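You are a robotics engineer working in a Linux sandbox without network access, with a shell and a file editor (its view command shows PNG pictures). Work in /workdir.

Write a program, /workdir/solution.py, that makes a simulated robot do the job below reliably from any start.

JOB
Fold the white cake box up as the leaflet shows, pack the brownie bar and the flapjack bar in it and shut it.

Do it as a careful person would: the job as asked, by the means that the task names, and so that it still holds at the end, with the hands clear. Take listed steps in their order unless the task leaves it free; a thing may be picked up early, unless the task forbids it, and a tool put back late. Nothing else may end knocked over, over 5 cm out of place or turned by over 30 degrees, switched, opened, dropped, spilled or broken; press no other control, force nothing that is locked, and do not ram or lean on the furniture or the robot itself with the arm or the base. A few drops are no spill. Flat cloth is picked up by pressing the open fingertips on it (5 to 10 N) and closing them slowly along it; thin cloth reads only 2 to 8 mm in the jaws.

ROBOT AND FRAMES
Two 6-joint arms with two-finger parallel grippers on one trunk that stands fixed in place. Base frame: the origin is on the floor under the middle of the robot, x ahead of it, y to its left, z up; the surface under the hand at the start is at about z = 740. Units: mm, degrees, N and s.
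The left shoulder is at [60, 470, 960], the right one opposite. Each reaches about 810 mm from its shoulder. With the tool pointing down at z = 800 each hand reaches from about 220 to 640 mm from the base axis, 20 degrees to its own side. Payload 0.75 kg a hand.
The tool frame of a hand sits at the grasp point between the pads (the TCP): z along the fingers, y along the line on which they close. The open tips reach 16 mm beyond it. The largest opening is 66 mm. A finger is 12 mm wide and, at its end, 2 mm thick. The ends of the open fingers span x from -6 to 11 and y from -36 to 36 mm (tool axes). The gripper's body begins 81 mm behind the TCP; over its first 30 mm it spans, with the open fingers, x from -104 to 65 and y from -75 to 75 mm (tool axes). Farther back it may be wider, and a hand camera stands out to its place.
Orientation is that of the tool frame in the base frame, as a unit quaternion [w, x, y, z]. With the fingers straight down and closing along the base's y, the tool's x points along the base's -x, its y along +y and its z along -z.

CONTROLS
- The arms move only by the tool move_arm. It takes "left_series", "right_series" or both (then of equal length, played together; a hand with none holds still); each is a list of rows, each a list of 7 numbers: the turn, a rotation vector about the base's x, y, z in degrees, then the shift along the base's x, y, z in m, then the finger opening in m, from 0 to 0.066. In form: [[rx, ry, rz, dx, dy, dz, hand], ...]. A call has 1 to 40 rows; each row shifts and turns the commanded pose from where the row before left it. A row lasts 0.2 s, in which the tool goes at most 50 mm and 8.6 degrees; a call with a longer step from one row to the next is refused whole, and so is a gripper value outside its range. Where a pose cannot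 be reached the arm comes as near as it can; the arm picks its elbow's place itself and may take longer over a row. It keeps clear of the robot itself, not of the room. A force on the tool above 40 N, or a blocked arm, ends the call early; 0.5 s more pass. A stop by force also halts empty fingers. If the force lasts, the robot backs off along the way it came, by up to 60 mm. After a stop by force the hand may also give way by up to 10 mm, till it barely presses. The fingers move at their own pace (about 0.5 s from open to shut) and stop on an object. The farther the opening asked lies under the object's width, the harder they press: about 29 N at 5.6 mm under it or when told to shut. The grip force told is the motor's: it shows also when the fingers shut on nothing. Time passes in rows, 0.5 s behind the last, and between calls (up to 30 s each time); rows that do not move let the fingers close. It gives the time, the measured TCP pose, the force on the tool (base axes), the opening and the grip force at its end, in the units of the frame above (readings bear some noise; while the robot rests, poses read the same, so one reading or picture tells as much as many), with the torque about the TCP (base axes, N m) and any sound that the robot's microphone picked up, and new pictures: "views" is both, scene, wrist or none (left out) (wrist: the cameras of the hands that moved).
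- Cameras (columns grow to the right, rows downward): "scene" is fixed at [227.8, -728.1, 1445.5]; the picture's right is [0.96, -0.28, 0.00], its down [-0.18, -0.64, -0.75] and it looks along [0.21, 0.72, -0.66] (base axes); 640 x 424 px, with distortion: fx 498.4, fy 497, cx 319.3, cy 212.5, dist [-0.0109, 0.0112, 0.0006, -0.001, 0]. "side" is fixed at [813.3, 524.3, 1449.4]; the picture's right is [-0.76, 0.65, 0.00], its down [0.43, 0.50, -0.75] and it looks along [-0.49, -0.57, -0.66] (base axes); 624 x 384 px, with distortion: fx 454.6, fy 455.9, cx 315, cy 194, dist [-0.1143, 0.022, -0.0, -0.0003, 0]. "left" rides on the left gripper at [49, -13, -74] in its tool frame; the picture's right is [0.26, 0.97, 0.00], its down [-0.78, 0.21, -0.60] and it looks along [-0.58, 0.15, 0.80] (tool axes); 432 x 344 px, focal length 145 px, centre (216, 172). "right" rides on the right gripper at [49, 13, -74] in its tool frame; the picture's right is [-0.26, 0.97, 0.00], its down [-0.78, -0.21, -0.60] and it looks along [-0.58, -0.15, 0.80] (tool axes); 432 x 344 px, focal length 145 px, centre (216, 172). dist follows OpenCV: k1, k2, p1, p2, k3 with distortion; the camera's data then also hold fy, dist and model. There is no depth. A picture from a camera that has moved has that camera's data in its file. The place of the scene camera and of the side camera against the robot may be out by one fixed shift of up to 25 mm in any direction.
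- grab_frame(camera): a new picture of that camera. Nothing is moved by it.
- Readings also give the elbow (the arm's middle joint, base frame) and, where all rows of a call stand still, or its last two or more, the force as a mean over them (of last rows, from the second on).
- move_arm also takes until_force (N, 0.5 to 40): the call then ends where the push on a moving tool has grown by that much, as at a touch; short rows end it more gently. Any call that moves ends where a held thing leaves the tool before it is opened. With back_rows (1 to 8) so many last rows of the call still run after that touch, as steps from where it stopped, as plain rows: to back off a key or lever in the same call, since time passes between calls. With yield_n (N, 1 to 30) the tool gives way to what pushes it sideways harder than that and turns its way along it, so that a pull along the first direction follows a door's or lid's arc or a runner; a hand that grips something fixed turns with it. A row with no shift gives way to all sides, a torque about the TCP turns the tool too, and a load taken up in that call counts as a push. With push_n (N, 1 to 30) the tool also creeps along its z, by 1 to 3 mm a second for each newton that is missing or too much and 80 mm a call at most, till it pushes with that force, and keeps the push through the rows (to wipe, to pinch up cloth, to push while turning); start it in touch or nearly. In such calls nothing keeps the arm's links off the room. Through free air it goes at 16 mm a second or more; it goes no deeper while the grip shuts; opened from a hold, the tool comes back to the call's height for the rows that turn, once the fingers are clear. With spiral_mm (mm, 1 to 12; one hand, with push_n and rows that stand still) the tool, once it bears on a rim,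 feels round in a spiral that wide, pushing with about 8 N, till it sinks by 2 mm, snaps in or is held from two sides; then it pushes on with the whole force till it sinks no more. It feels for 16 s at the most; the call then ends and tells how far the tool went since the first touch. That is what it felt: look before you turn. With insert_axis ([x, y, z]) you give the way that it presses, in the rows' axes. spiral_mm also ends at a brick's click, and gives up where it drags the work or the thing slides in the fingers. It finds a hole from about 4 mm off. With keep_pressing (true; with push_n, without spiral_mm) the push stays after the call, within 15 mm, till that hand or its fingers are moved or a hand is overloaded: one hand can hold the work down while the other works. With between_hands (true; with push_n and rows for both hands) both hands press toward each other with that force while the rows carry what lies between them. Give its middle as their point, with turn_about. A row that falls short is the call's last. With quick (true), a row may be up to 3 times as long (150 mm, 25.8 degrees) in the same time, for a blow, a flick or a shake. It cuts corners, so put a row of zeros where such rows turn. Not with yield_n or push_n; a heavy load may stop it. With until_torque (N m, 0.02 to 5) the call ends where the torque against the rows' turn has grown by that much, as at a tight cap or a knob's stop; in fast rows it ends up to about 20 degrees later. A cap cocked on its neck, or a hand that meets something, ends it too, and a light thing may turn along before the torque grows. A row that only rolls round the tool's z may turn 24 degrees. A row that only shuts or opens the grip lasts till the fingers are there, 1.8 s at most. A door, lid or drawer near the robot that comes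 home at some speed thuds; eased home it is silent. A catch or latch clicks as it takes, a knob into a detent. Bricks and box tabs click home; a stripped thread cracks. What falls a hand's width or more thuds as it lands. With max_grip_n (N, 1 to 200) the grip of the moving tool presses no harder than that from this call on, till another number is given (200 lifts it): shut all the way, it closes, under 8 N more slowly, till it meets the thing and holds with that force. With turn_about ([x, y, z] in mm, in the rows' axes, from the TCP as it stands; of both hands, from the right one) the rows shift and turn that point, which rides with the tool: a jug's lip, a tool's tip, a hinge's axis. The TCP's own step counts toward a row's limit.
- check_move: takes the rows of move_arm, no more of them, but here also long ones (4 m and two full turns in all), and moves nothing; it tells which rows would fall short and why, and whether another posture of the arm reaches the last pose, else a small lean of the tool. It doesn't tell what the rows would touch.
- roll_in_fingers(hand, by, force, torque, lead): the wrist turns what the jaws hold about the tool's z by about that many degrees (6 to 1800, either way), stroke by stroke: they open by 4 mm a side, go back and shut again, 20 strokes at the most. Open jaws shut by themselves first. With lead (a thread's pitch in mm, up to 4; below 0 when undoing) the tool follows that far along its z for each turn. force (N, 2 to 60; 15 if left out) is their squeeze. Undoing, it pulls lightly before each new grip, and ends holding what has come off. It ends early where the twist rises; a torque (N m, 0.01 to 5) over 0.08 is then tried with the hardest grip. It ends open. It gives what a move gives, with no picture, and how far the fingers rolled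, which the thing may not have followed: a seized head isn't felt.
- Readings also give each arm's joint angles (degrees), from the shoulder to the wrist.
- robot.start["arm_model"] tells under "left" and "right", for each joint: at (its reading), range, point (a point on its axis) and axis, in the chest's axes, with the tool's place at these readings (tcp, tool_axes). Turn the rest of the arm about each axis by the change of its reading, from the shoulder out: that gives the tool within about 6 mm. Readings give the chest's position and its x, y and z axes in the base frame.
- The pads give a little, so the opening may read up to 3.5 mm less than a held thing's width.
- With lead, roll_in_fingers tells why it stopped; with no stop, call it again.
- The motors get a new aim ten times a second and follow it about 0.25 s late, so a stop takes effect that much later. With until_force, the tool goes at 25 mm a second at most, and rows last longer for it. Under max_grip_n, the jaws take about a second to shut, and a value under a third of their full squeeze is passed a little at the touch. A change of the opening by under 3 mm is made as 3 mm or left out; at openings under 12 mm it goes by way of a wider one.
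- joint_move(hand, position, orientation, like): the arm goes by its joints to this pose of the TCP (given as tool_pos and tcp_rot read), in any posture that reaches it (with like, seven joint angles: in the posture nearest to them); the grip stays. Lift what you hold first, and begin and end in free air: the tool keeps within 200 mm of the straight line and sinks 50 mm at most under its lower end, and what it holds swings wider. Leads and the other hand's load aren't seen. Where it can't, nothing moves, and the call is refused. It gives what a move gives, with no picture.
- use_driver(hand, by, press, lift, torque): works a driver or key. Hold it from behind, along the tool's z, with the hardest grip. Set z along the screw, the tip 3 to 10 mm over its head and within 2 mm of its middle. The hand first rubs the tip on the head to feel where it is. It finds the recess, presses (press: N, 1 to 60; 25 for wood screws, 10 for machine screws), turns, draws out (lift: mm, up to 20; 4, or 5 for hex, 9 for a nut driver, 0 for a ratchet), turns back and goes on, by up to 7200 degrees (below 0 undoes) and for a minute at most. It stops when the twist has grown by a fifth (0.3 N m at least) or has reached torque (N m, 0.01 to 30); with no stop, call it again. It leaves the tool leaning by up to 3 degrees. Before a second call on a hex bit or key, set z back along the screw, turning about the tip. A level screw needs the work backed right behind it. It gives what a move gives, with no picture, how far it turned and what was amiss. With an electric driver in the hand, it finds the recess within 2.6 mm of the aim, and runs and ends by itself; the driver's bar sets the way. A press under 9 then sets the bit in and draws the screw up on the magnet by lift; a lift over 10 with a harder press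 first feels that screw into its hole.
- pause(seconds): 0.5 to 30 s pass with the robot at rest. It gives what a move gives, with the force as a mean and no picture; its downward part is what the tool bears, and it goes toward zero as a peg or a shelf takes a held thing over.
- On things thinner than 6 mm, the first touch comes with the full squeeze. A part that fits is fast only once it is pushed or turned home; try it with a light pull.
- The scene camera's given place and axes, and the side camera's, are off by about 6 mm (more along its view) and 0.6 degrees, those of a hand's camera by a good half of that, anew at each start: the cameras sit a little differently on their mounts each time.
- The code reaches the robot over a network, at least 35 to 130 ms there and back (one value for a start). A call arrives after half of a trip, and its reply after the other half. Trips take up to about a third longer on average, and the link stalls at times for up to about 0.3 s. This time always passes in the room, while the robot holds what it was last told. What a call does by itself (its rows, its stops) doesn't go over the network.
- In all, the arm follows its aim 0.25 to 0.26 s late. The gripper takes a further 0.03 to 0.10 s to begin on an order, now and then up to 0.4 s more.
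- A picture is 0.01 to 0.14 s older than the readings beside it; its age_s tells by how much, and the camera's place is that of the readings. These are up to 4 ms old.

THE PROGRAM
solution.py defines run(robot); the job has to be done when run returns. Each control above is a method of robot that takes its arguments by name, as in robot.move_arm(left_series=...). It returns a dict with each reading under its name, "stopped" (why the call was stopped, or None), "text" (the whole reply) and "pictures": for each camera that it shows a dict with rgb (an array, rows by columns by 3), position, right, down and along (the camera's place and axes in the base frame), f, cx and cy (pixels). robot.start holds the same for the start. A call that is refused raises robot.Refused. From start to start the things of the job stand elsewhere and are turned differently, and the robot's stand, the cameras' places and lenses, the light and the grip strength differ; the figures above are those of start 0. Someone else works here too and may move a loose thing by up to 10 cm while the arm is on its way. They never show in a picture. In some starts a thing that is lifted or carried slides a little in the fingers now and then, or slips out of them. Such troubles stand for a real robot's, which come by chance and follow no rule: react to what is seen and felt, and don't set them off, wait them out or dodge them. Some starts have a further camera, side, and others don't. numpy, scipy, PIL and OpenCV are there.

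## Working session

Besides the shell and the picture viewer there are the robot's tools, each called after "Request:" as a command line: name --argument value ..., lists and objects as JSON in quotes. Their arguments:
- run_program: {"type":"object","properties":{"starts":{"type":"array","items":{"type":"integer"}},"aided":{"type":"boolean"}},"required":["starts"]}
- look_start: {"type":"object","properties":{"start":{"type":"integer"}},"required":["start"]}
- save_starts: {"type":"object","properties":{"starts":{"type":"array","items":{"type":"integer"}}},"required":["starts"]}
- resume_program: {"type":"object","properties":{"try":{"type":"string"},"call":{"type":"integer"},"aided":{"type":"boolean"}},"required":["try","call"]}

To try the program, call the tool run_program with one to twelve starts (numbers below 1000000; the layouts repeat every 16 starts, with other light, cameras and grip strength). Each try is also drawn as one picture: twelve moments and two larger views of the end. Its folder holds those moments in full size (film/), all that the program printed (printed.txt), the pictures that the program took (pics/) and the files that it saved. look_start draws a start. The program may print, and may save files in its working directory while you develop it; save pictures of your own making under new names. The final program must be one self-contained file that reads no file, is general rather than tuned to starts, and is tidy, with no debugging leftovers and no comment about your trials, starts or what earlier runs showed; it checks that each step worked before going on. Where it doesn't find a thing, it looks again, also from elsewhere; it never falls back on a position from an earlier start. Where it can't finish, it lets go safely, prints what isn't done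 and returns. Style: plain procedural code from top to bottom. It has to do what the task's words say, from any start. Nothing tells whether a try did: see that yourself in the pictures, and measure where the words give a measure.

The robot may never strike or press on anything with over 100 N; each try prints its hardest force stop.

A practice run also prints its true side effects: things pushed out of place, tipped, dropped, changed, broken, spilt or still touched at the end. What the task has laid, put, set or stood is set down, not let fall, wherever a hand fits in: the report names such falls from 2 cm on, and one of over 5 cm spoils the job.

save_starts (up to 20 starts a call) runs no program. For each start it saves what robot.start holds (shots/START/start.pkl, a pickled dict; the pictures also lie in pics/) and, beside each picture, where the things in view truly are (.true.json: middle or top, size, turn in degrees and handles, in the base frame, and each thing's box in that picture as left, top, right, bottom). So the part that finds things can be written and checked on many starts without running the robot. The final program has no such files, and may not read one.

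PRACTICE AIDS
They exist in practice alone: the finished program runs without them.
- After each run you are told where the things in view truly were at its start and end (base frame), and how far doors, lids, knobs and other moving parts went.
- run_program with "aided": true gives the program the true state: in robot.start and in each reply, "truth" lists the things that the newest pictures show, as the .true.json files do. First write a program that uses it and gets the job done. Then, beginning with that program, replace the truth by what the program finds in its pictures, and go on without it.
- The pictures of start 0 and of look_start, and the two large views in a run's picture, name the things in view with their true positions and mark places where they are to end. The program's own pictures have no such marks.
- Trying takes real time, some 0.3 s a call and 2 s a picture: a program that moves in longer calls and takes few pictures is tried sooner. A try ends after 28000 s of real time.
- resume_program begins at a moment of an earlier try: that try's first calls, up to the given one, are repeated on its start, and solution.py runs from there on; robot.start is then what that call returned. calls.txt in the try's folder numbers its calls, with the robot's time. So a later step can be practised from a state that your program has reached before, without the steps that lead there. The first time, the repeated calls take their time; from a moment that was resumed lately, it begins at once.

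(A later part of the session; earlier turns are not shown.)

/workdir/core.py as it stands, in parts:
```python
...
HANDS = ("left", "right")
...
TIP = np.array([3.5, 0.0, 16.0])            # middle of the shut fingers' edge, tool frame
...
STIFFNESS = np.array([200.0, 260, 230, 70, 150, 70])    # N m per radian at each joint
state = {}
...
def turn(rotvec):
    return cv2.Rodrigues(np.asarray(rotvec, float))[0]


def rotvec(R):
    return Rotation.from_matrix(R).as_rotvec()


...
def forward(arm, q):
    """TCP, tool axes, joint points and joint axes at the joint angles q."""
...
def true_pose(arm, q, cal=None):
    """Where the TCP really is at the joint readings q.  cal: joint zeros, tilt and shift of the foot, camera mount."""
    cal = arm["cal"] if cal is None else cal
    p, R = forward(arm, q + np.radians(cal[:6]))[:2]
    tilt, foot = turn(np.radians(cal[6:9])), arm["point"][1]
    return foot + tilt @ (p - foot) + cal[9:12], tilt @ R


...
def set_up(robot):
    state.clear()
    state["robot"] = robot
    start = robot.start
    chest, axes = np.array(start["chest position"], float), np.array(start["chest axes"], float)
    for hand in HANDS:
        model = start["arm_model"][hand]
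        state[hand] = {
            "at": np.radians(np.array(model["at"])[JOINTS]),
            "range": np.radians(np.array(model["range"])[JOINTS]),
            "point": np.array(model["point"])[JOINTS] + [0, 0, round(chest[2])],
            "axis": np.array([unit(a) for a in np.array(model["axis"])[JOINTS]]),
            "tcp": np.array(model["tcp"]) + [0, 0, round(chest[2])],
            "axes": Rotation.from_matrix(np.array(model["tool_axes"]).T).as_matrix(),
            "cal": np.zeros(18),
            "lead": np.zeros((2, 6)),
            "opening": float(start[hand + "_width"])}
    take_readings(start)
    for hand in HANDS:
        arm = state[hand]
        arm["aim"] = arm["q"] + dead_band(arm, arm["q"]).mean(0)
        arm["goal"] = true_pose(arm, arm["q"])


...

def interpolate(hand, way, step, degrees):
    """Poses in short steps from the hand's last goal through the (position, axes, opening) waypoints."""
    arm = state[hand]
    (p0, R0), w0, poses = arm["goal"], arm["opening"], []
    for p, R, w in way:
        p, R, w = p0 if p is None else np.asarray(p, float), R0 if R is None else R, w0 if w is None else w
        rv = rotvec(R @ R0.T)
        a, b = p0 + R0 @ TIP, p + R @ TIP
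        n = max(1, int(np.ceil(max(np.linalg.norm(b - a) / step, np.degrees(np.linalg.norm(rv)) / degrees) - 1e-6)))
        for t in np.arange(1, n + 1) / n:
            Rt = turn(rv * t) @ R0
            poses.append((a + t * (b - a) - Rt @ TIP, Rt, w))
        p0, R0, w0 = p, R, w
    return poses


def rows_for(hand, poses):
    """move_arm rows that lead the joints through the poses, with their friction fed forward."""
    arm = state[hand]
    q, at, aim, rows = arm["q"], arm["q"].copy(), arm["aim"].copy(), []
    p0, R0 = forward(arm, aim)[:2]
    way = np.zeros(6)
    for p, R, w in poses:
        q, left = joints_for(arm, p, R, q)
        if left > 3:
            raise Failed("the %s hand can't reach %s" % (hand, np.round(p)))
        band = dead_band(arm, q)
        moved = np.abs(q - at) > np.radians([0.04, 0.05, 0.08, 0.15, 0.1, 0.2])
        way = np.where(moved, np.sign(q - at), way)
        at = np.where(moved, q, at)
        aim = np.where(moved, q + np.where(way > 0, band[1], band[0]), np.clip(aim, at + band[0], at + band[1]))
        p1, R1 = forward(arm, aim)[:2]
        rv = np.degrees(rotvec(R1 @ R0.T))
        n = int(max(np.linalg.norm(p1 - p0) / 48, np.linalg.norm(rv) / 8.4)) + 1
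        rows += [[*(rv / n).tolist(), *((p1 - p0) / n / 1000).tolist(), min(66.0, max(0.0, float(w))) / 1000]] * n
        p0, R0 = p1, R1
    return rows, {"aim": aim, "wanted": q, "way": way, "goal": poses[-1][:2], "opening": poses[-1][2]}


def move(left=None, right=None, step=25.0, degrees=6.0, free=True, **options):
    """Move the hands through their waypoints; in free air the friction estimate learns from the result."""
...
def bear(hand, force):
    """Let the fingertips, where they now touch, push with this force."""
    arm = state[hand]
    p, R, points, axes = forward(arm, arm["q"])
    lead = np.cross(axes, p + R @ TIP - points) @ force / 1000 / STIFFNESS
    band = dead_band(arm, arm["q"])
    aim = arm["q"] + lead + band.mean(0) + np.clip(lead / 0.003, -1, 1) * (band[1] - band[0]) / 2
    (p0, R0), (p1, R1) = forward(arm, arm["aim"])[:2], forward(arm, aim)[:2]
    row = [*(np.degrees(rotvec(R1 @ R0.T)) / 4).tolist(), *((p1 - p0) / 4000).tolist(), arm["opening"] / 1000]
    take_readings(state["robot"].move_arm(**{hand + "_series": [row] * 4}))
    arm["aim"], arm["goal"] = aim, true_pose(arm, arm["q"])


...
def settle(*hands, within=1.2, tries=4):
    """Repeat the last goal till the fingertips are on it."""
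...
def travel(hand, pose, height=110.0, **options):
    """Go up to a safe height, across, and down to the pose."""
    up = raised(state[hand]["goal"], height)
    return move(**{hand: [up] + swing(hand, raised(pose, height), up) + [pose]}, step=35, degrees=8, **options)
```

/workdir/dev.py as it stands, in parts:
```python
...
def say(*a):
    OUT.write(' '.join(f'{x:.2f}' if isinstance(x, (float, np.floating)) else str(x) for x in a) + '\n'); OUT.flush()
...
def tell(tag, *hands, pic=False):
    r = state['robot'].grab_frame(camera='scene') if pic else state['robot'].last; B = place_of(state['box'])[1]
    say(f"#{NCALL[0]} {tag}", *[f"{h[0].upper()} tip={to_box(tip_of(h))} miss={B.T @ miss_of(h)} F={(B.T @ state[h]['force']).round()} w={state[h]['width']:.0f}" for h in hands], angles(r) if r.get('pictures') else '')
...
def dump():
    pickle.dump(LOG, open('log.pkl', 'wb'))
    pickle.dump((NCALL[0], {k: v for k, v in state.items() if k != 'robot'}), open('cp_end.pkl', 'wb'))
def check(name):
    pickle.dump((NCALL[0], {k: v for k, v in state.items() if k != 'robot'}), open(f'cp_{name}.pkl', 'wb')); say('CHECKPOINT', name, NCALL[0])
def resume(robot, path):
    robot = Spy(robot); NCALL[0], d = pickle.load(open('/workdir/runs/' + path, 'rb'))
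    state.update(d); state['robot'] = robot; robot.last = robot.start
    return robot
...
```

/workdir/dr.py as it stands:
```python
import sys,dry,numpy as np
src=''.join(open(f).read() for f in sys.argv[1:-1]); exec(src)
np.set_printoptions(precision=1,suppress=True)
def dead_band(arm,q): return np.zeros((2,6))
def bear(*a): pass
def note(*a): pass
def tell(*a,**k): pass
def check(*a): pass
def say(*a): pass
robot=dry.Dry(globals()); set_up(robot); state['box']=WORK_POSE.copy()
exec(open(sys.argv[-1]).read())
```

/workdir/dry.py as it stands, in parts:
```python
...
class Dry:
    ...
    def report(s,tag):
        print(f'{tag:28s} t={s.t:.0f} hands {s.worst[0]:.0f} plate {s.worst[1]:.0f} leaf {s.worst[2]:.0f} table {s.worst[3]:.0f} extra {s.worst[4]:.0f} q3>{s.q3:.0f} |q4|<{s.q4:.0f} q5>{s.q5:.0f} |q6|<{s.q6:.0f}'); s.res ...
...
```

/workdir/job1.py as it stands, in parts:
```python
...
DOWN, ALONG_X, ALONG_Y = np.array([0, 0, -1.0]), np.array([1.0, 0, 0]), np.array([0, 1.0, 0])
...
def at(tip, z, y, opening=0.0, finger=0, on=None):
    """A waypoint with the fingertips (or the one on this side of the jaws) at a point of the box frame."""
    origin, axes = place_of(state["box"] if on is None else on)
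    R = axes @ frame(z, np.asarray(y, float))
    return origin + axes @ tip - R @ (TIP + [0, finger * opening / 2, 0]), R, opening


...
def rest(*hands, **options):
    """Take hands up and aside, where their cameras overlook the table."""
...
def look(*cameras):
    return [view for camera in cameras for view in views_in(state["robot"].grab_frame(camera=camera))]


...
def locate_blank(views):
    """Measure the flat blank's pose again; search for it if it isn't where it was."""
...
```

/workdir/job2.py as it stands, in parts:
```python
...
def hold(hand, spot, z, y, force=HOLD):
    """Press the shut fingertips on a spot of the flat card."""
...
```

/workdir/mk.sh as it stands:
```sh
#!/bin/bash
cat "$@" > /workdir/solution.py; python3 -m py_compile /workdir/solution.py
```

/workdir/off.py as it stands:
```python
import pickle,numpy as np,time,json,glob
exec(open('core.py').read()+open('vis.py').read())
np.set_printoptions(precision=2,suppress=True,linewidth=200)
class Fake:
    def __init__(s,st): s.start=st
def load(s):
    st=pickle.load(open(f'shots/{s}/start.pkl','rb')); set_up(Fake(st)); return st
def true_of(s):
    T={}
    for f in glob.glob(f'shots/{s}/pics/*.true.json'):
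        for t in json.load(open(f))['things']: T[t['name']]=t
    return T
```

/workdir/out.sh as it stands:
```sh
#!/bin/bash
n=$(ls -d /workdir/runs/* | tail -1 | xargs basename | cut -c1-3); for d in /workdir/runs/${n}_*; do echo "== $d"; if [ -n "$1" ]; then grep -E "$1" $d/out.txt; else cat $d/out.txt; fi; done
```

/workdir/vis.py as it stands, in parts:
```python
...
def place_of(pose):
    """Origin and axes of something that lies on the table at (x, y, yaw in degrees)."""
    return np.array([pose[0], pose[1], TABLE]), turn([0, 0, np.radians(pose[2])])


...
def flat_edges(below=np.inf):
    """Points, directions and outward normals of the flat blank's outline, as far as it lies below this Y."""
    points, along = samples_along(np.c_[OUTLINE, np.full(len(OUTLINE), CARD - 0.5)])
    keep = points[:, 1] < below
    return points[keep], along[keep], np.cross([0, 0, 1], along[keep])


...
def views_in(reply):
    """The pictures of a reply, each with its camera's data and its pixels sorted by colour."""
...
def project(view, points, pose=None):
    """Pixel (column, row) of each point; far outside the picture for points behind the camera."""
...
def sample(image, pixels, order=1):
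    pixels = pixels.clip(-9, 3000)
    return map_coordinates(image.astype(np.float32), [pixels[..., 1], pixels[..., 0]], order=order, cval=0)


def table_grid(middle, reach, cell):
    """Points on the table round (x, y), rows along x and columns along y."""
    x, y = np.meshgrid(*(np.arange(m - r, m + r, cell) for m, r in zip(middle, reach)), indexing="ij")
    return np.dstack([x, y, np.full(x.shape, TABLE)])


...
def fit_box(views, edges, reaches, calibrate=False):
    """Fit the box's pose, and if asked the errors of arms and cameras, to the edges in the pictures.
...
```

```bash
cd /workdir && ./out.sh | cut -c1-260
```

```text
== /workdir/runs/013_start10
#11 calibrate dbox [-4.8 -3.   0.2] 
    2.45 [239 192  70  77 192 191  69  79 161 148 128 119  61] [429.8 -78.   -4.2]
    left [ 0.3  0.2 -0.2 -2.4 -0.6  0.6  0.3  0.  -0.2 -1.   0.1  1.2  1.9 -0.6  0.5 -0.3 -0.2 -0. ] [-0.9  0.2 -0.2 -0. ]
    right [ 0.  -0.  -0.5  1.1 -1.1  2.   0.2  0.4  0.   1.1 -0.1 -0.5  2.   6.  -1.3 -0.2  0.3  0. ] [ 0.2  0.9  1.6 -0.4]
#14 bar brownie 0.66 [325. 178. 350.] [325. 178. 170.] (0, 0)
#20 gripped 40.00
#20 set down 40.00
#25 bar brownie 0.65 [325. 178. 350.] [324. 177. 170.] (0, 0)
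#28 gripped 40.00
#28 set down 40.00
#33 bar brownie 0.66 [324. 178. 350.] [325. 177. 170.] (0, 0)
#36 gripped 40.00
#36 set down 40.00
#41 bar brownie 0.45 [324. 177. 350.] [371. 225. 170.] (0, 0)
#43 bar brownie 0.65 [371. 225. 530.] [372. 225. 170.] (0, 0)
#47 gripped 40.30
#50 set down 40.30
#55 bar flapjack 0.71 [461. 216. 124.] [461. 216. 124.] (0, 0)
#58 gripped 44.40
#61 set down 44.40
#67 blank [-40.8  37.9   4.3] dbox [-5.8 -3.1  0.3] 
#77 slid L tip=[-42.   81.9   5.5] miss=[ 4.1 -2.7  7.5] F=[ 11. -10.  -8.] w=0 R tip=[ -27.2 -143.6    2.7] miss=[2.3 1.2 4.7] F=[11.  6. -3.] w=0 
#82 blank [-17.6   9.5   2.7] dbox [-4.6 -3.5 -0.3] 
#92 slid L tip=[-13.9  57.2   5.4] miss=[ 6.1 -1.2  7.4] F=[12. -8. -4.] w=0 R tip=[  -3.6 -173.5    2.9] miss=[ 5.8 -2.1  4.9] F=[10.  3. -2.] w=0 
#97 blank [-11.3   4.4   1.6] dbox [-4.3 -2.6 -0.4] 
#107 slid L tip=[-6.9 53.7  5.4] miss=[ 5.6 -0.   7.4] F=[ 11. -10.  -6.] w=0 R tip=[  -0.1 -178.6    2.9] miss=[ 6.  -2.4  4.9] F=[ 6. -4. 20.] w=0 
#112 blank [-9.4  1.7  1.3] dbox [-4.4 -3.3 -0.7] 
#122 slid L tip=[-2.7 50.6  5.3] miss=[ 7.5 -0.4  7.3] F=[12. -7. -6.] w=0 R tip=[   1.7 -180.7    2.8] miss=[ 7.3 -1.7  4.8] F=[ 4. -4. 16.] w=0 
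#127 blank [-9.5  2.   1.3] dbox [-4.5 -3.  -0.7] 
#137 slid L tip=[-6.3 50.1  5.3] miss=[ 4.4 -1.9  7.3] F=[ 11. -10.  -5.] w=0 R tip=[   0.8 -181.2    3. ] miss=[ 6.5 -3.3  5. ] F=[ 3. -5. 14.] w=0 
#142 blank [-8.2  2.2  1.5] dbox [-4.2 -2.8 -0.5] 
#152 slid L tip=[-3.4 50.8  5.4] miss=[ 6.2 -1.1  7.4] F=[12. -9. -7.] w=0 R tip=[  -0. -180.    3.] miss=[ 4.  -1.9  5. ] F=[ 5. -3. 17.] w=0 
FAILED the flat box doesn't slide to where both hands reach it
== /workdir/runs/013_start13
#11 calibrate dbox [-1.4  2.2 -0.4] 
    1.97 [174 111  84  88 113 117  69  50 127  67 114  96  34] [ 365.4 -104.2  -23.6]
    left [-0.3  0.2 -0.   1.9  0.5 -1.2  0.1 -0.2  0.2  4.5  0.6  0.6  3.9 -1.1 -1.4 -0.1  0.8  0.1] [-0.7 -0.1 -0.5  0.5]
    right [ 0.4  0.2 -0.  -2.  -1.7  1.4  0.1 -0.1  0.2 -3.6 -0.5 -0.4 -0.8 -1.2  2.1  0.  -0.1  0.1] [-0.2  1.   1.9  0. ]
#14 bar brownie 0.53 [358. 179. 136.] [281. 221. 136.] (0, 0)
#16 bar brownie 0.66 [281. 221. 136.] [281. 220. 140.] (0, 0)
#20 gripped 42.50
#21 set down 39.80
#26 bar flapjack 0.70 [495. 161.  90.] [495. 161.  89.] (0, 0)
#29 gripped 44.20
#33 set down 44.20
#39 blank [24.6 64.2 23.6] dbox [-1.4  2.2 -0.4] 
#49 slid L tip=[-19.8 113.4   5.7] miss=[ 3.7 -0.9  7.7] F=[ 5. -5. -4.] w=0 R tip=[ 71.1 -93.6   2.2] miss=[2.3 2.7 4.2] F=[ -7. -11.   5.] w=0 
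#54 blank [ 3.4 10.8  7. ] dbox [-1.6  1.8  0. ] 
#64 slid L tip=[ 0.2 58.1  5.8] miss=[ 4.4 -2.6  7.8] F=[ 9. -8. -6.] w=0 R tip=[  24.8 -166.     1.9] miss=[1.  1.6 3.9] F=[-14.  -9.  11.] w=0 
#69 blank [-2.5  3.1  2.6] dbox [-2.5  2.1 -0.4] 
#88 calibrate dbox [-1.6  2.  -0.3] 
    2.63 [232 162  87  92 173 145  88  75  92  70 170 136  88  95 127 124 130 118   9  58 187] [391.6 -43.   -2.7]
    left [-0.3  0.3 -0.   1.8  0.6 -1.2  0.  -0.3  0.2  4.4  0.2  0.6  4.6 -1.2 -2.2 -0.1  0.6  0.1] [-0.8 -0.2  0.4  1.4]
    right [ 0.4 -0.3  0.3 -2.  -1.7  1.4 -0.2  0.1  0.2 -3.5  0.  -1.2 -1.  -1.5  2.2 -0.1 -0.1  0.1] [-0.2  1.   1.7  0.2]
CHECKPOINT cal 88
#91 touch L tip=[ 1.6 53.4  5.4] miss=[ 1.6 -1.6  3.4] F=[-8.  9.  8.] w=0 
#94 down R tip=[-109.   -55.7    2.3] miss=[ 0.1 -0.7 -0.4] F=[-4. -9.  7.] w=66 
#95 in R tip=[-100.7  -56.6    1.7] miss=[-10.6  -1.6  -1.9] F=[-16. -16.   8.] w=66 
#96 arc R tip=[-81.3 -57.   40.7] miss=[-1.  -2.   0.7] F=[-2. -3. -8.] w=66 dbox [-0.6  2.   0.7] 
#97 over R tip=[-21.6 -56.7  24.9] miss=[-1.  -1.7 -1.7] F=[ -9. -11.   4.] w=66 dbox [-0.6  2.   0.7] 
#98 free R tip=[-73.8 -55.7  73.2] miss=[-0.2 -0.7  2. ] F=[ 7. 13. -5.] w=66 dbox [-0.6  2.   0.7] 
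#101 down R tip=[107.7 -57.5   2.7] miss=[-1.4 -2.5  0.1] F=[-10.  -7.   7.] w=65 
#102 in R tip=[ 90.1 -53.7   5.6] miss=[-0.   1.3  2. ] F=[21. 20. -6.] w=66 
#103 arc R tip=[ 79.4 -55.2  41.1] miss=[-1.  -0.2  1.1] F=[18. 16. -6.] w=66 dbox [-0.6  3.   0.7] 
#104 over R tip=[ 21.  -52.5  26.8] miss=[0.4 2.5 0.2] F=[14. 15. -5.] w=66 dbox [-0.6  3.   0.7] 
#105 free R tip=[ 71.8 -58.7  68.8] miss=[-1.8 -3.7 -2.3] F=[-18. -16.   0.] w=66 dbox [-0.6  3.   0.7] 
CHECKPOINT sides 105
== /workdir/runs/013_start6
#11 calibrate dbox [-1.9 -2.5 -0.8] 
    1.64 [149 126  70  74 128  55   0  41 129  90 105  49   0] [ 421.9 -280.5  -38.2]
    left [-0.4 -0.2  0.   1.4  0.9  1.5 -0.1  0.1  0.3  0.1  2.7  0.6  5.9 -0.  -1.9  0.2 -0.2 -0.2] [-0.3 -1.3  1.   0.3]
    right [-0.5 -0.4 -0.3  4.7 -0.8 -2.3  0.4  0.5 -0.3  0.3 -4.2 -1.2 -4.2 -5.4  5.6  0.3  0.1 -0.1] [ 0.8  1.4  6.1 -5.1]
#14 bar brownie 0.66 [363.   5.  94.] [362.   6.  94.] (0, 0)
#17 gripped 41.80
#23 set down 41.80
#28 bar flapjack 0.45 [527. -22.  72.] [462.  -2.  72.] (0, 0.85)
#30 bar flapjack 0.43 [462.  -2.  72.] [461.  -1.  72.] (0, 0.3)
#34 gripped 0.00
#34 set down 0.00
#39 bar flapjack 0.45 [527. -22.  72.] [461.  -3.  74.] (0, 0.85)
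#41 bar flapjack 0.44 [461.  -3.  74.] [460.  -2.  74.] (0, 0.3)
#44 gripped 0.00
#44 set down 0.00
#49 bar flapjack 0.45 [527. -22.  72.] [461.  -3.  74.] (0, 0.85)
#51 bar flapjack 0.44 [461.  -3.  74.] [527. -22.  74.] (0, 0.3)
#53 bar flapjack 0.45 [527. -22.  74.] [527. -22.  74.] (0, 0.85)
#58 gripped 44.60
#64 set down 44.60
FAILED the flapjack bar isn't seen
```

```bash
cd /workdir && cat > exp/e13.py <<'E'
def run(robot):
    robot=resume(robot,'013_start13/cp_cal.pkl')
    try:
        hold("left", (0, 55), (0.1, -0.5, -1), -ALONG_X)
        for side in (-1,1):
          for tilt,over,h0,step,top in ((.08,12,-4,8,6),(.08,12,-4,2,6),(.08,22,-4,2,6),(.05,22,-4,4,6),(.08,6,-4,2,6),(.5,15,-4,2,6)):
            out=np.array([side,0,0.]); L=53.5
            pad=lambda d,h: at([side*81.5,-55,h]+d*out,DOWN-tilt*out,ALONG_X,66,side)
            say('VARIANT',side,tilt,over,h0,step)
            travel('right',pad(L+7,14),40); move(right=pad(L+7,h0),step=4,free=False)
            move(right=pad(L-over,h0),step=4,free=False,views='both'); tell('in','right')
            r=move(right=pad(L-over,top),step=step,free=False,views='both'); tell('up','right')
            r=move(right=pad(L-over,top+3),step=step,free=False,views='both'); tell('up','right')
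            move(right=pad(L+10,top+8),step=8,free=False)
            locate_blank(look('right'))
    except Failed as e: say('FAILED',e)
    finally: dump()
E
./mk.sh core.py vis.py job1.py job2.py dev.py exp/e13.py
cat > top.py <<'E'
from off import *
tiles=[]
for s in map(int,__import__('sys').argv[1:]):
    st=load(s); V=views_in(st); g=table_grid((450,0),(500,900),3.)
    t=sum(sample(v['table'],project(v,g),0) for v in V); n=sum(sample((v['rgb'].mean(2)>70)&~v['table'],project(v,g),0) for v in V)
    im=np.dstack([np.minimum(n,2)*100,np.minimum(t,2)*120,np.minimum(n,2)*100]).astype('u1')[::-1,::-1].copy()
    for x in (200,400,600): cv2.line(im,(0,(950-x)//3),(600,(950-x)//3),(0,0,255))
    for y in (-400,-200,0,200,400): cv2.line(im,((900-y)//3,0),((900-y)//3,400),(0,0,255))
    cv2.putText(im,str(s),(3,24),0,.9,(0,255,255),2); tiles.append(cv2.resize(im,None,fx=.62,fy=.62,interpolation=cv2.INTER_AREA))
cv2.imwrite('v/a.png',np.vstack([np.hstack(tiles[i:i+4]) for i in range(0,len(tiles),4)]))
E
python3 top.py $(seq 0 15)
```

```text
(no output)
```

Request:
resume_program --try "013_start13" --call 88 --aided true

```text
start 13: the program ran to its end; ended at 284 s after 41 calls; force stops 1, the hardest at 40 N; side effects: cake box is still touched; picture: runs/014_start13/film.png
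truly, at the start (base frame, mm): white cake box middle [364.0, -102.0, 742.0], turned 156.0 degrees; brownie bar middle [355.0, 180.0, 749.0], turned 138.0 degrees; white cake box inside top [363.0, -104.0, 743.0], turned 156.0 degrees; flapjack bar middle [493.0, 163.0, 749.0], turned 89.0 degrees; white cake box back wall middle [318.0, -206.0, 742.0], turned to -0.0 degrees (shut 90.0, open 0.0); white cake box right side middle [264.0, -59.0, 742.0], turned to 0.0 degrees (shut 90.0, open 0.0); white cake box right back ear middle [220.0, -162.0, 742.0], turned to 0.0 degrees (shut 90.0, open 0.0); white cake box left side middle [463.0, -146.0, 742.0], turned to -0.0 degrees (shut 90.0, open 0.0); white cake box front wall middle [409.0, 2.0, 742.0], turned to -0.0 degrees (shut 90.0, open 0.0); white cake box left back ear middle [418.0, -249.0, 742.0], turned to 0.0 degrees (shut 90.0, open 0.0); white cake box right front ear middle [310.0, 44.0, 742.0], turned to -0.0 degrees (shut 90.0, open 0.0); white cake box wall top middle [421.0, 29.0, 742.0], turned to 0.0 degrees (shut 90.0, open 0.0); white cake box lid middle [275.0, -305.0, 741.0], turned to 0.0 degrees (shut 90.0, open 0.0); white cake box left front ear middle [508.0, -42.0, 742.0], turned to 0.0 degrees (shut 90.0, open 0.0); white cake box right lid wing middle [184.0, -269.0, 742.0], turned to 0.0 degrees (shut 90.0, open 0.0); white cake box inner wall middle [433.0, 56.0, 742.0], turned to 0.0 degrees (shut 90.0, open 0.0)
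truly, at the end (base frame, mm): white cake box middle [416.0, -36.0, 742.0], turned -171.0 degrees; brownie bar middle [475.0, 296.0, 749.0], turned 83.0 degrees; white cake box inside top [416.0, -37.0, 743.0], turned -171.0 degrees; flapjack bar middle [328.0, 290.0, 749.0], turned 90.0 degrees; white cake box front wall middle [398.0, 76.0, 742.0], turned to 0.0 degrees (shut 90.0, open 0.0); white cake box right side middle [309.0, -52.0, 742.0], turned to 1.2 degrees (shut 90.0, open 0.0); white cake box right back ear middle [327.0, -164.0, 742.0], turned to 0.1 degrees (shut 90.0, open 0.0); white cake box wall top middle [394.0, 106.0, 742.0], turned to 0.0 degrees (shut 90.0, open 0.0); white cake box inner wall middle [389.0, 135.0, 742.0], turned to 0.0 degrees (shut 90.0, open 0.0); white cake box right front ear middle [292.0, 59.0, 742.0], turned to 0.0 degrees (shut 90.0, open 0.0); white cake box left front ear middle [505.0, 92.0, 742.0], turned to 0.0 degrees (shut 90.0, open 0.0); white cake box back wall middle [433.0, -148.0, 742.0], turned to -0.0 degrees (shut 90.0, open 0.0); white cake box left side middle [523.0, -19.0, 742.0], turned to 0.1 degrees (shut 90.0, open 0.0); white cake box right lid wing middle [354.0, -273.0, 742.0], turned to 0.1 degrees (shut 90.0, open 0.0); white cake box lid middle [450.0, -254.0, 741.0], turned to 0.0 degrees (shut 90.0, open 0.0); white cake box left back ear middle [540.0, -130.0, 742.0], turned to 0.0 degrees (shut 90.0, open 0.0)
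truly, parts that move: white cake box back wall turns from 90 (shut) to 0 (open) degrees: -0 at the start, -0 to -0 on the way, -0 at the end; white cake box right side turns from 90 (shut) to 0 (open) degrees: 0 at the start, 0 to 7.4 on the way, 1.2 at the end; white cake box right back ear turns from 90 (shut) to 0 (open) degrees: 0 at the start, 0 to 0.1 on the way, 0.1 at the end; white cake box left side turns from 90 (shut) to 0 (open) degrees: -0 at the start, -0 to 0.1 on the way, 0.1 at the end; white cake box front wall turns from 90 (shut) to 0 (open) degrees: -0 at the start, -0 to 0.1 on the way, 0 at the end; white cake box left back ear turns from 90 (shut) to 0 (open) degrees: 0 at the start, 0 to 0 on the way, 0 at the end; white cake box right front ear turns from 90 (shut) to 0 (open) degrees: -0 at the start, -0 to -0 on the way, 0 at the end; white cake box wall top turns from 90 (shut) to 0 (open) degrees: 0 at the start, 0 to 0 on the way, 0 at the end
```

View /workdir/v/a.png

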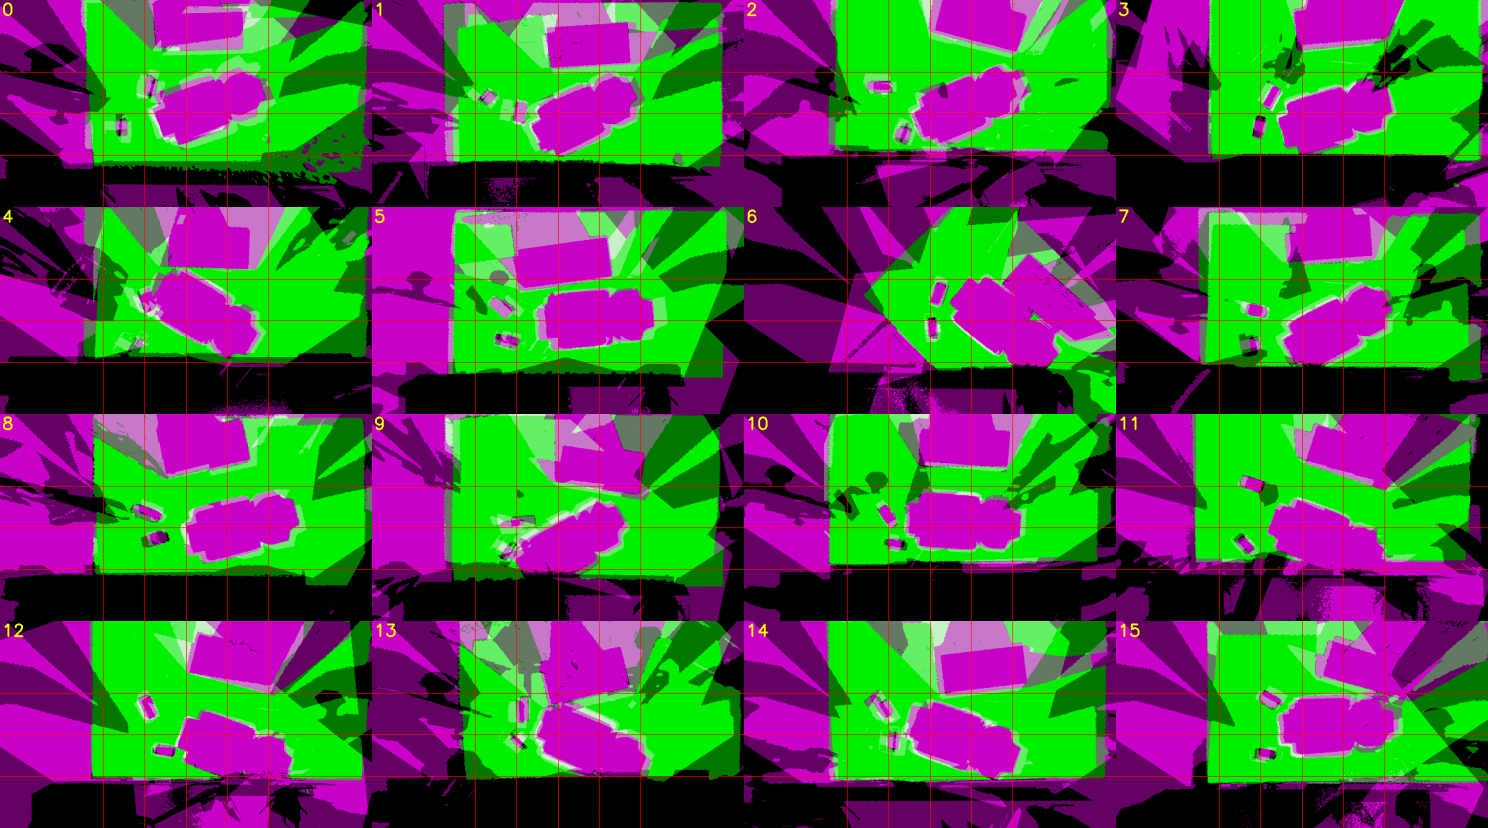

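```bash
cd /workdir && ./out.sh | cut -c1-200
```

```text
== /workdir/runs/014_start13
#90 touch L tip=[ 2.4 51.7  5.2] miss=[ 2.4 -3.3  3.2] F=[-8.  9.  7.] w=0 
VARIANT -1 0.08 12 -4 8
#94 in R tip=[-100.6  -52.4    1.8] miss=[-10.5   2.6   3.2] F=[-16. -16.  14.] w=66 dbox [-0.6  1.  -0.3] 
#95 up R tip=[-98.6 -53.6   6.5] miss=[-8.5  1.4 -2.1] F=[ -8.   0. -10.] w=66 dbox [0.4 1.  0.7] RS=5
#96 up R tip=[-98.2 -54.2   8.7] miss=[-8.1  0.8 -2.9] F=[ -7.  -1. -11.] w=66 dbox [0.4 1.  0.7] RS=7
VARIANT -1 0.08 12 -4 2
#101 in R tip=[-101.5  -51.6    1.7] miss=[-11.4   3.4   3. ] F=[-17. -15.  11.] w=66 dbox [-2.   1.5 -0. ] 
#102 up R tip=[-99.7 -53.3   6.5] miss=[-9.6  1.7 -2.2] F=[ -9.  -2. -10.] w=66 dbox [-1.   1.5  1. ] RS=5
#103 up R tip=[-99.  -53.2   8.2] miss=[-8.9  1.8 -3.5] F=[ -5.   3. -11.] w=66 dbox [-1.   1.5  1. ] RS=7
VARIANT -1 0.08 22 -4 2
#108 in R tip=[-101.1  -50.6    0.9] miss=[-21.    4.4   2.3] F=[-26. -20.  17.] w=66 dbox [-2.2  1.   0.1] 
#109 up R tip=[-93.5 -54.8   2.9] miss=[-13.4   0.2  -5.8] F=[-9.  0. -9.] w=66 dbox [2.8 3.  3.1] RS=2
#110 up R tip=[-93.4 -54.8   6. ] miss=[-13.3   0.2  -5.7] F=[ -6.   5. -11.] w=66 dbox [3.8 3.  3.1] RS=5
VARIANT -1 0.05 22 -4 4
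  STOP 115 stopped in row 9 (right hand): the force on the tool passed its limit at 40 N (the readings are from after the stop); the commanded pose is now the me
#115 in R tip=[-99.2 -52.    1.5] miss=[0. 0. 0.] F=[5. 8. 4.] w=66 dbox [-0.3  2.2  1.2] RS=1
#116 up R tip=[-81.3 -57.1   5.4] miss=[-1.3 -2.1 -2.3] F=[-1. -0. -7.] w=66 dbox [12.7  4.2  6.2] RS=1
#117 up R tip=[-81.5 -55.1   9.3] miss=[-1.5 -0.1 -1.4] F=[ 3.  3. -8.] w=66 dbox [12.7  4.2  6.2] RS=1
VARIANT -1 0.08 6 -4 2
#125 in R tip=[-106.   -52.1    1.7] miss=[-9.9  2.9  3.1] F=[-18. -13.  13.] w=66 dbox [-2.   1.4  0.5] RS=1
#126 up R tip=[-97.3 -55.2   8.9] miss=[-1.2 -0.2  0.3] F=[-0.  1. -7.] w=66 dbox [1.  1.4 1.5] RS=1
#127 up R tip=[-96.9 -55.6  11.8] miss=[-0.8 -0.6  0.2] F=[-1.  1. -7.] w=66 dbox [1.  1.4 1.5] RS=1
VARIANT -1 0.50 15 -4 2
FAILED the right hand can't reach [ 308. -113.  794.]
```

```bash
cd /workdir && cat > job2.py <<'E'

# ---------------------------------------------------------------- folding

HOLD = 26.0     # N with which one hand keeps the card in place


def hold(hand, spot, z, y, toward=(0, 0), force=HOLD):
    """Press the shut fingertips on a spot of the flat card, leaning a little toward where the other hand will push from."""
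    travel(hand, at((*spot, 16), z, y))
    settle(hand, within=2, tries=2)
    move(**{hand: at((*spot, 2), z, y)}, step=4, free=False)
    note("touch", hand)
    bear(hand, place_of(state["box"])[1] @ [6 * toward[0], 6 * toward[1], -force])
    note("press", hand)


def fold_flat_flap(hand, hinge, outward, length, y, path, push=20):
    """Raise a flap off the table by the friction of a pad on its edge, then lead the pad on along a path.

    The path lists (distance outward from the hinge, height) of the pad's tip."""
    outward = np.array([*outward, 0.0])

    def pad(distance, height):
        return at([*hinge, height] + distance * outward, DOWN - 0.08 * outward, y, 66, np.sign(outward @ y))

    travel(hand, pad(length + 7, 14), 75)
    move(**{hand: [pad(length + 7, -4), pad(length - 10, -4)]}, step=4, free=False)
    note("in", hand)
    arc = [pad(length * np.cos(a) - share * push, 4 + length * np.sin(a))
           for a, share in zip(np.radians([2, 8, 15, 22, 30, 40]), (0.8, 1, 1, 0.8, 0.6, 0.4))]
    move(**{hand: arc[:3]}, step=5, free=False, views="both")
    note("arc", hand)
    move(**{hand: arc[3:]}, step=5, free=False, views="both")
    note("arc", hand)
    move(**{hand: [pad(*point) for point in path]}, step=6, free=False, views="both")
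    note("over", hand)
    move(**{hand: [pad(0, length - 10), pad(25, length + 15)]}, step=10, views="both")
    note("free", hand)


def raise_sides():
    for side in (-1, 1):
        hold("left", (-side * 30, 15), (0.1 + 0.1 * side, -0.65, -1), -ALONG_X, (side, 0))
        fold_flat_flap("right", (side * 81.5, -50), (side, 0), 53.5, ALONG_X, [(15, 42), (-12, 38), (-28, 24)])
E
cat > d1.py <<'E'
rest(*HANDS); robot.report('rest')
def note(tag,*a): robot.report(tag)
raise_sides()
E
python3 dr.py core.py vis.py job1.py job2.py d1.py
```

```text
rest                         t=3 hands 159 plate 190 leaf 275 table 308 extra 999 q3>71 |q4|<8 q5>70 |q6|<53
touch                        t=9 hands 237 plate 150 leaf 89 table 38 extra 999 q3>71 |q4|<40 q5>36 |q6|<118
press                        t=9 hands 999 plate 999 leaf 999 table 999 extra 999 q3>999 |q4|<0 q5>999 |q6|<0
in                           t=18 hands 61 plate 5 leaf 171 table 78 extra 999 q3>99 |q4|<8 q5>41 |q6|<156
arc                          t=20 hands 55 plate 24 leaf 171 table 81 extra 999 q3>97 |q4|<6 q5>43 |q6|<153
arc                          t=22 hands 55 plate 37 leaf 177 table 103 extra 999 q3>97 |q4|<5 q5>46 |q6|<152
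over                         t=26 hands 11 plate 47 leaf 129 table 106 extra 999 q3>87 |q4|<5 q5>49 |q6|<151
free                         t=28 hands 17 plate 62 leaf 138 table 111 extra 999 q3>89 |q4|<5 q5>51 |q6|<150
touch                        t=33 hands -3 plate 72 leaf 105 table 34 extra 999 q3>72 |q4|<43 q5>15 |q6|<130
press                        t=33 hands 999 plate 999 leaf 999 table 999 extra 999 q3>999 |q4|<0 q5>999 |q6|<0
in                           t=39 hands 25 plate 64 leaf 3 table 78 extra 999 q3>32 |q4|<5 q5>54 |q6|<150
arc                          t=41 hands 65 plate 198 leaf 20 table 81 extra 999 q3>47 |q4|<3 q5>75 |q6|<130
arc                          t=43 hands 66 plate 214 leaf 40 table 103 extra 999 q3>50 |q4|<3 q5>75 |q6|<130
over                         t=47 hands 23 plate 154 leaf 54 table 106 extra 999 q3>52 |q4|<4 q5>66 |q6|<134
free                         t=49 hands 29 plate 161 leaf 75 table 111 extra 999 q3>52 |q4|<4 q5>67 |q6|<134
```

```bash
cd /workdir && python3 - <<'E'
s=open('job2.py').read()
a=s.index('def raise_sides')
s=s[:a]+'''def raise_sides():
    hold("left", (0, 25), (0.1, -0.65, -1), -ALONG_X)
    for side in (-1, 1):
        bear("left", place_of(state["box"])[1] @ [6 * side, 0, -HOLD])
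        fold_flat_flap("right", (side * 81.5, -55), (side, 0), 53.5, ALONG_X, [(15, 42), (-12, 38), (-28, 24)])
        locate_box(look("right", "left"), -140)
'''
s+='''

def locate_box(views, below):
    agreeing = fit_box(views, flat_edges(below), (10, 6, 3, 3))
    note("located", agreeing, state["box"])
'''
open('job2.py','w').write(s)
E
cat > d1.py <<'E'
rest(*HANDS); robot.report('rest')
def note(tag,*a): robot.report(tag)
def locate_box(*a): pass
raise_sides()
E
python3 dr.py core.py vis.py job1.py job2.py d1.py | grep -E "over|in "
cat > exp/e14.py <<'E'
def run(robot):
    robot=resume(robot,'013_start13/cp_cal.pkl')
    try:
        raise_sides(); check('sides')
    except Failed as e: say('FAILED',e)
    finally: dump()
E
./mk.sh core.py vis.py job1.py job2.py dev.py exp/e14.py
```

```text
in                           t=18 hands 43 plate 5 leaf 171 table 78 extra 999 q3>100 |q4|<8 q5>41 |q6|<156
over                         t=26 hands 14 plate 47 leaf 129 table 106 extra 999 q3>89 |q4|<5 q5>49 |q6|<151
in                           t=34 hands 32 plate 64 leaf 3 table 78 extra 999 q3>35 |q4|<5 q5>54 |q6|<150
over                         t=42 hands 15 plate 154 leaf 54 table 106 extra 999 q3>54 |q4|<4 q5>65 |q6|<134
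```

Request:
resume_program --try "013_start13" --call 88 --aided true

```text
start 13: the program ran to its end; ended at 271 s after 23 calls; force stops 0; side effects: cake box is still touched; picture: runs/015_start13/film.png
truly, at the start (base frame, mm): white cake box middle [364.0, -102.0, 742.0], turned 156.0 degrees; brownie bar middle [355.0, 180.0, 749.0], turned 138.0 degrees; white cake box inside top [363.0, -104.0, 743.0], turned 156.0 degrees; flapjack bar middle [493.0, 163.0, 749.0], turned 89.0 degrees; white cake box back wall middle [318.0, -206.0, 742.0], turned to -0.0 degrees (shut 90.0, open 0.0); white cake box right side middle [264.0, -59.0, 742.0], turned to 0.0 degrees (shut 90.0, open 0.0); white cake box right back ear middle [220.0, -162.0, 742.0], turned to 0.0 degrees (shut 90.0, open 0.0); white cake box left side middle [463.0, -146.0, 742.0], turned to -0.0 degrees (shut 90.0, open 0.0); white cake box front wall middle [409.0, 2.0, 742.0], turned to -0.0 degrees (shut 90.0, open 0.0); white cake box left back ear middle [418.0, -249.0, 742.0], turned to 0.0 degrees (shut 90.0, open 0.0); white cake box right front ear middle [310.0, 44.0, 742.0], turned to -0.0 degrees (shut 90.0, open 0.0); white cake box wall top middle [421.0, 29.0, 742.0], turned to 0.0 degrees (shut 90.0, open 0.0); white cake box lid middle [275.0, -305.0, 741.0], turned to 0.0 degrees (shut 90.0, open 0.0); white cake box left front ear middle [508.0, -42.0, 742.0], turned to 0.0 degrees (shut 90.0, open 0.0); white cake box right lid wing middle [184.0, -269.0, 742.0], turned to 0.0 degrees (shut 90.0, open 0.0); white cake box inner wall middle [433.0, 56.0, 742.0], turned to 0.0 degrees (shut 90.0, open 0.0)
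truly, at the end (base frame, mm): white cake box middle [387.0, -41.0, 741.0], turned 176.0 degrees; brownie bar middle [475.0, 296.0, 749.0], turned 83.0 degrees; white cake box inside top [387.0, -43.0, 743.0], turned 176.0 degrees; flapjack bar middle [328.0, 290.0, 749.0], turned 90.0 degrees; white cake box front wall middle [395.0, 72.0, 742.0], turned to 0.1 degrees (shut 90.0, open 0.0); white cake box left back ear middle [486.0, -161.0, 742.0], turned to 0.0 degrees (shut 90.0, open 0.0); white cake box wall top middle [398.0, 102.0, 742.0], turned to 0.0 degrees (shut 90.0, open 0.0); white cake box left side middle [495.0, -49.0, 742.0], turned to 0.1 degrees (shut 90.0, open 0.0); white cake box right side middle [279.0, -33.0, 743.0], turned to 4.0 degrees (shut 90.0, open 0.0); white cake box back wall middle [379.0, -154.0, 742.0], turned to 0.0 degrees (shut 90.0, open 0.0); white cake box right front ear middle [288.0, 79.0, 743.0], turned to 0.0 degrees (shut 90.0, open 0.0); white cake box left front ear middle [503.0, 63.0, 742.0], turned to 0.0 degrees (shut 90.0, open 0.0); white cake box inner wall middle [400.0, 131.0, 742.0], turned to 0.0 degrees (shut 90.0, open 0.0); white cake box right back ear middle [271.0, -145.0, 743.0], turned to 0.1 degrees (shut 90.0, open 0.0); white cake box left lid wing middle [468.0, -272.0, 742.0], turned to 0.1 degrees (shut 90.0, open 0.0); white cake box lid middle [371.0, -262.0, 742.0], turned to -0.0 degrees (shut 90.0, open 0.0)
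truly, parts that move: white cake box back wall turns from 90 (shut) to 0 (open) degrees: -0 at the start, -0 to -0 on the way, 0 at the end; white cake box right side turns from 90 (shut) to 0 (open) degrees: 0 at the start, 0 to 14.4 on the way, 4 at the end; white cake box right back ear turns from 90 (shut) to 0 (open) degrees: 0 at the start, 0 to 0.1 on the way, 0.1 at the end; white cake box left side turns from 90 (shut) to 0 (open) degrees: -0 at the start, -0 to 3.6 on the way, 0.1 at the end; white cake box front wall turns from 90 (shut) to 0 (open) degrees: -0 at the start, -0 to 0.1 on the way, 0.1 at the end; white cake box left back ear turns from 90 (shut) to 0 (open) degrees: 0 at the start, 0 to 0 on the way, 0 at the end; white cake box right front ear turns from 90 (shut) to 0 (open) degrees: -0 at the start, -0 to -0 on the way, 0 at the end; white cake box wall top turns from 90 (shut) to 0 (open) degrees: 0 at the start, 0 to 0 on the way, 0 at the end
```

```bash
cd /workdir && ./out.sh | cut -c1-200
```

```text
== /workdir/runs/015_start13
#92 touch L tip=[ 0.7 22.7  5.8] miss=[ 0.7 -2.3  3.8] F=[-8.  9.  9.] w=0 
#93 press L tip=[ 0.5 22.5  5.3] miss=[0. 0. 0.] F=[ 17. -18.  23.] w=0 
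#96 in R tip=[-101.4  -53.3    1.8] miss=[-9.3  1.7  3.1] F=[-14. -14.  12.] w=66 
#97 arc R tip=[-99.  -53.8  13.8] miss=[-18.7   1.2  -6.7] F=[-15.  -1. -11.] w=66 dbox [-1.6  1.   0.7] RS=14
#98 arc R tip=[-81.7 -56.3  42.7] miss=[-0.2 -1.3  1.6] F=[-0.  2. -6.] w=66 dbox [-1.6  1.   0.7] RS=4
#99 over R tip=[-21.  -55.1  26.4] miss=[-0.4 -0.1 -0.3] F=[-10. -13.   2.] w=66 dbox [-1.6  1.   0.7] RS=4
#100 free R tip=[-72.9 -55.   74.1] miss=[0.7 0.  2.9] F=[10. 13. -4.] w=66 dbox [-1.6  2.   0.7] RS=4
#102 located [62  0] [388.8 -43.1  -1.8]
#105 in R tip=[102.  -57.    4.1] miss=[ 9.9 -2.   5.5] F=[30. 20. -6.] w=66 
#106 arc R tip=[ 76.2 -55.2  19.5] miss=[-4.  -0.2 -1. ] F=[11. 10. -7.] w=66 dbox [-1.8  2.1 -2.2] RS=4
#107 arc R tip=[ 76.5 -55.9  39.7] miss=[-5.1 -0.9 -1.3] F=[11. 10. -5.] w=66 dbox [-1.8  2.1 -2.2] RS=4
#108 over R tip=[ 18.8 -54.7  25.7] miss=[-1.8  0.3 -0.9] F=[15. 15. -5.] w=66 dbox [-1.8  2.1 -2.2] RS=4
#109 free R tip=[ 72.2 -58.3  70.9] miss=[-1.4 -3.3 -0.2] F=[-18. -16.   0.] w=66 dbox [-1.8  2.1 -2.2] RS=4
#111 located [75  0] [388.8 -42.4  -4.3]
CHECKPOINT sides 111
```

```bash
cd /workdir && python3 - <<'E'
s=open('core.py').read()
a=s.index('def interpolate'); b=s.index('def rows_for')
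s=s[:a]+'''def interpolate(hand, way, step, degrees):
    """Short steps from the hand's last goal through waypoints (position, axes, opening[, force of the fingertips])."""
    arm = state[hand]
    (p0, R0), w0, f0, poses = arm["goal"], arm["opening"], arm["push"], []
    for p, R, w, *force in way:
        p, R, w = p0 if p is None else np.asarray(p, float), R0 if R is None else R, w0 if w is None else w
        f = np.asarray(force[0], float) if force else np.zeros(3)
        rv = rotvec(R @ R0.T)
        a, b = p0 + R0 @ TIP, p + R @ TIP
        n = int(max(np.linalg.norm(b - a) / step, np.degrees(np.linalg.norm(rv)) / degrees, np.linalg.norm(f - f0) / 8)) + 1
        for t in np.arange(1, n + 1) / n:
            Rt = turn(rv * t) @ R0
            poses.append((a + t * (b - a) - Rt @ TIP, Rt, w, f0 + t * (f - f0)))
        p0, R0, w0, f0 = p, R, w, f
    return poses


def force_lead(arm, q, force):
    """How far the command has to lead each joint for the fingertips to push with this force."""
    p, R, points, axes = forward(arm, q)
    return np.cross(axes, p + R @ TIP - points) @ force / 1000 / STIFFNESS


'''+s[b:]
s=s.replace("    for p, R, w in poses:\n","    for p, R, w, force in poses:\n").replace("        band = dead_band(arm, q)\n        moved","        band = dead_band(arm, q) + force_lead(arm, q, force)\n        moved")
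s=s.replace('"opening": poses[-1][2]}','"opening": poses[-1][2],\n                  "push": poses[-1][3]}')
s=s.replace('''            "lead": np.zeros((2, 6)),''','''            "lead": np.zeros((2, 6)),
            "push": np.zeros(3),''')
s=s.replace('''            arm["goal"] = true_pose(arm, arm["q"])
        elif free:''','''            arm["goal"], arm["push"] = true_pose(arm, arm["q"]), np.zeros(3)
        elif free:''')
s=s.replace('''    p, R, points, axes = forward(arm, arm["q"])
    lead = np.cross(axes, p + R @ TIP - points) @ force / 1000 / STIFFNESS
''','''    lead = force_lead(arm, arm["q"], force)
''').replace('''    arm["aim"], arm["goal"] = aim, true_pose(arm, arm["q"])''','''    arm["aim"], arm["goal"], arm["push"] = aim, true_pose(arm, arm["q"]), np.asarray(force, float)''')
open('core.py','w').write(s)
s=open('dev.py').read()
s=s.replace("    state.update(d); state['robot'] = robot;","    state.update(d); [state[h].setdefault('push', np.zeros(3)) for h in HANDS]; state['robot'] = robot;")
open('dev.py','w').write(s)
s=open('job2.py').read()
a=s.index('def fold_flat_flap'); b=s.index('def raise_sides')
s=s[:a]+'''def pad_by(hinge, outward, y):
    """Waypoints for the pad of an open hand beside a flat flap: by distance outward from its hinge, height and push."""
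    outward = np.array([*outward, 0.0])

    def pad(distance, height, push=(0, 0)):
        pose = at([*hinge, height] + distance * outward, DOWN - 0.08 * outward, y, 66, np.sign(outward @ y))
        return *pose, place_of(state["box"])[1] @ (push[0] * outward - push[1] * DOWN)

    return pad


def break_crease(hand, pad, length, push=14.0):
    """Lift a flat flap's edge by the friction of a pad, so that it stays a little off the table."""
    travel(hand, pad(length + 6, 14), 75)
    move(**{hand: [pad(length + 6, -1), pad(length + 6, -1, (0, -7)), pad(length - 1, -1, (-9, -7))]}, step=5, free=False)
    note("in", hand)
    arc = [pad(length * np.cos(a), length * np.sin(a), (-push * np.cos(a) - 3 * np.sin(a), 3 * np.cos(a) - push * np.sin(a)))
           for a in np.radians([0, 8, 17, 26, 35])]
    move(**{hand: arc}, step=10, free=False, views="both")
    note("arc", hand)
    move(**{hand: pad(length + 8, 0.6 * length + 4)}, step=10, free=False, views="both")
    note("off", hand)


def fold_over(hand, pad, length, path):
    """Catch the lifted edge of a flap on the pad and lead it over, along a path of (distance, height)."""
    move(**{hand: [pad(length + 8, 2), pad(length - 2, 2)]}, step=8, free=False)
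    arc = [pad((length - 12) * np.cos(a), 2 + (length - 12) * np.sin(a)) for a in np.radians([10, 25, 45, 70])]
    move(**{hand: arc}, step=6, free=False, views="both")
    note("up", hand)
    move(**{hand: [pad(*point) for point in path]}, step=6, free=False, views="both")
    note("over", hand)
    move(**{hand: [pad(0, length - 10), pad(25, length + 15)]}, step=10, views="both")
    note("free", hand)


'''+s[b:]
s=s.replace('''        fold_flat_flap("right", (side * 81.5, -55), (side, 0), 53.5, ALONG_X, [(15, 42), (-12, 38), (-28, 24)])
''','''        pad = pad_by((side * 81.5, -55), (side, 0), ALONG_X)
        break_crease("right", pad, 53.5)
        fold_over("right", pad, 53.5, [(-12, 38), (-28, 24, (-4, -4))])
''')
open('job2.py','w').write(s)
E
python3 dr.py core.py vis.py job1.py job2.py d1.py | grep -E "over|in "; ./mk.sh core.py vis.py job1.py job2.py dev.py exp/e14.py
```

```text
in                           t=17 hands 46 plate 3 leaf 172 table 74 extra 999 q3>101 |q4|<8 q5>41 |q6|<155
over                         t=28 hands 16 plate 65 leaf 125 table 103 extra 999 q3>89 |q4|<5 q5>50 |q6|<148
in                           t=37 hands 32 plate 63 leaf 2 table 63 extra 999 q3>36 |q4|<5 q5>54 |q6|<150
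over                         t=48 hands 12 plate 147 leaf 71 table 98 extra 999 q3>61 |q4|<4 q5>65 |q6|<134
```

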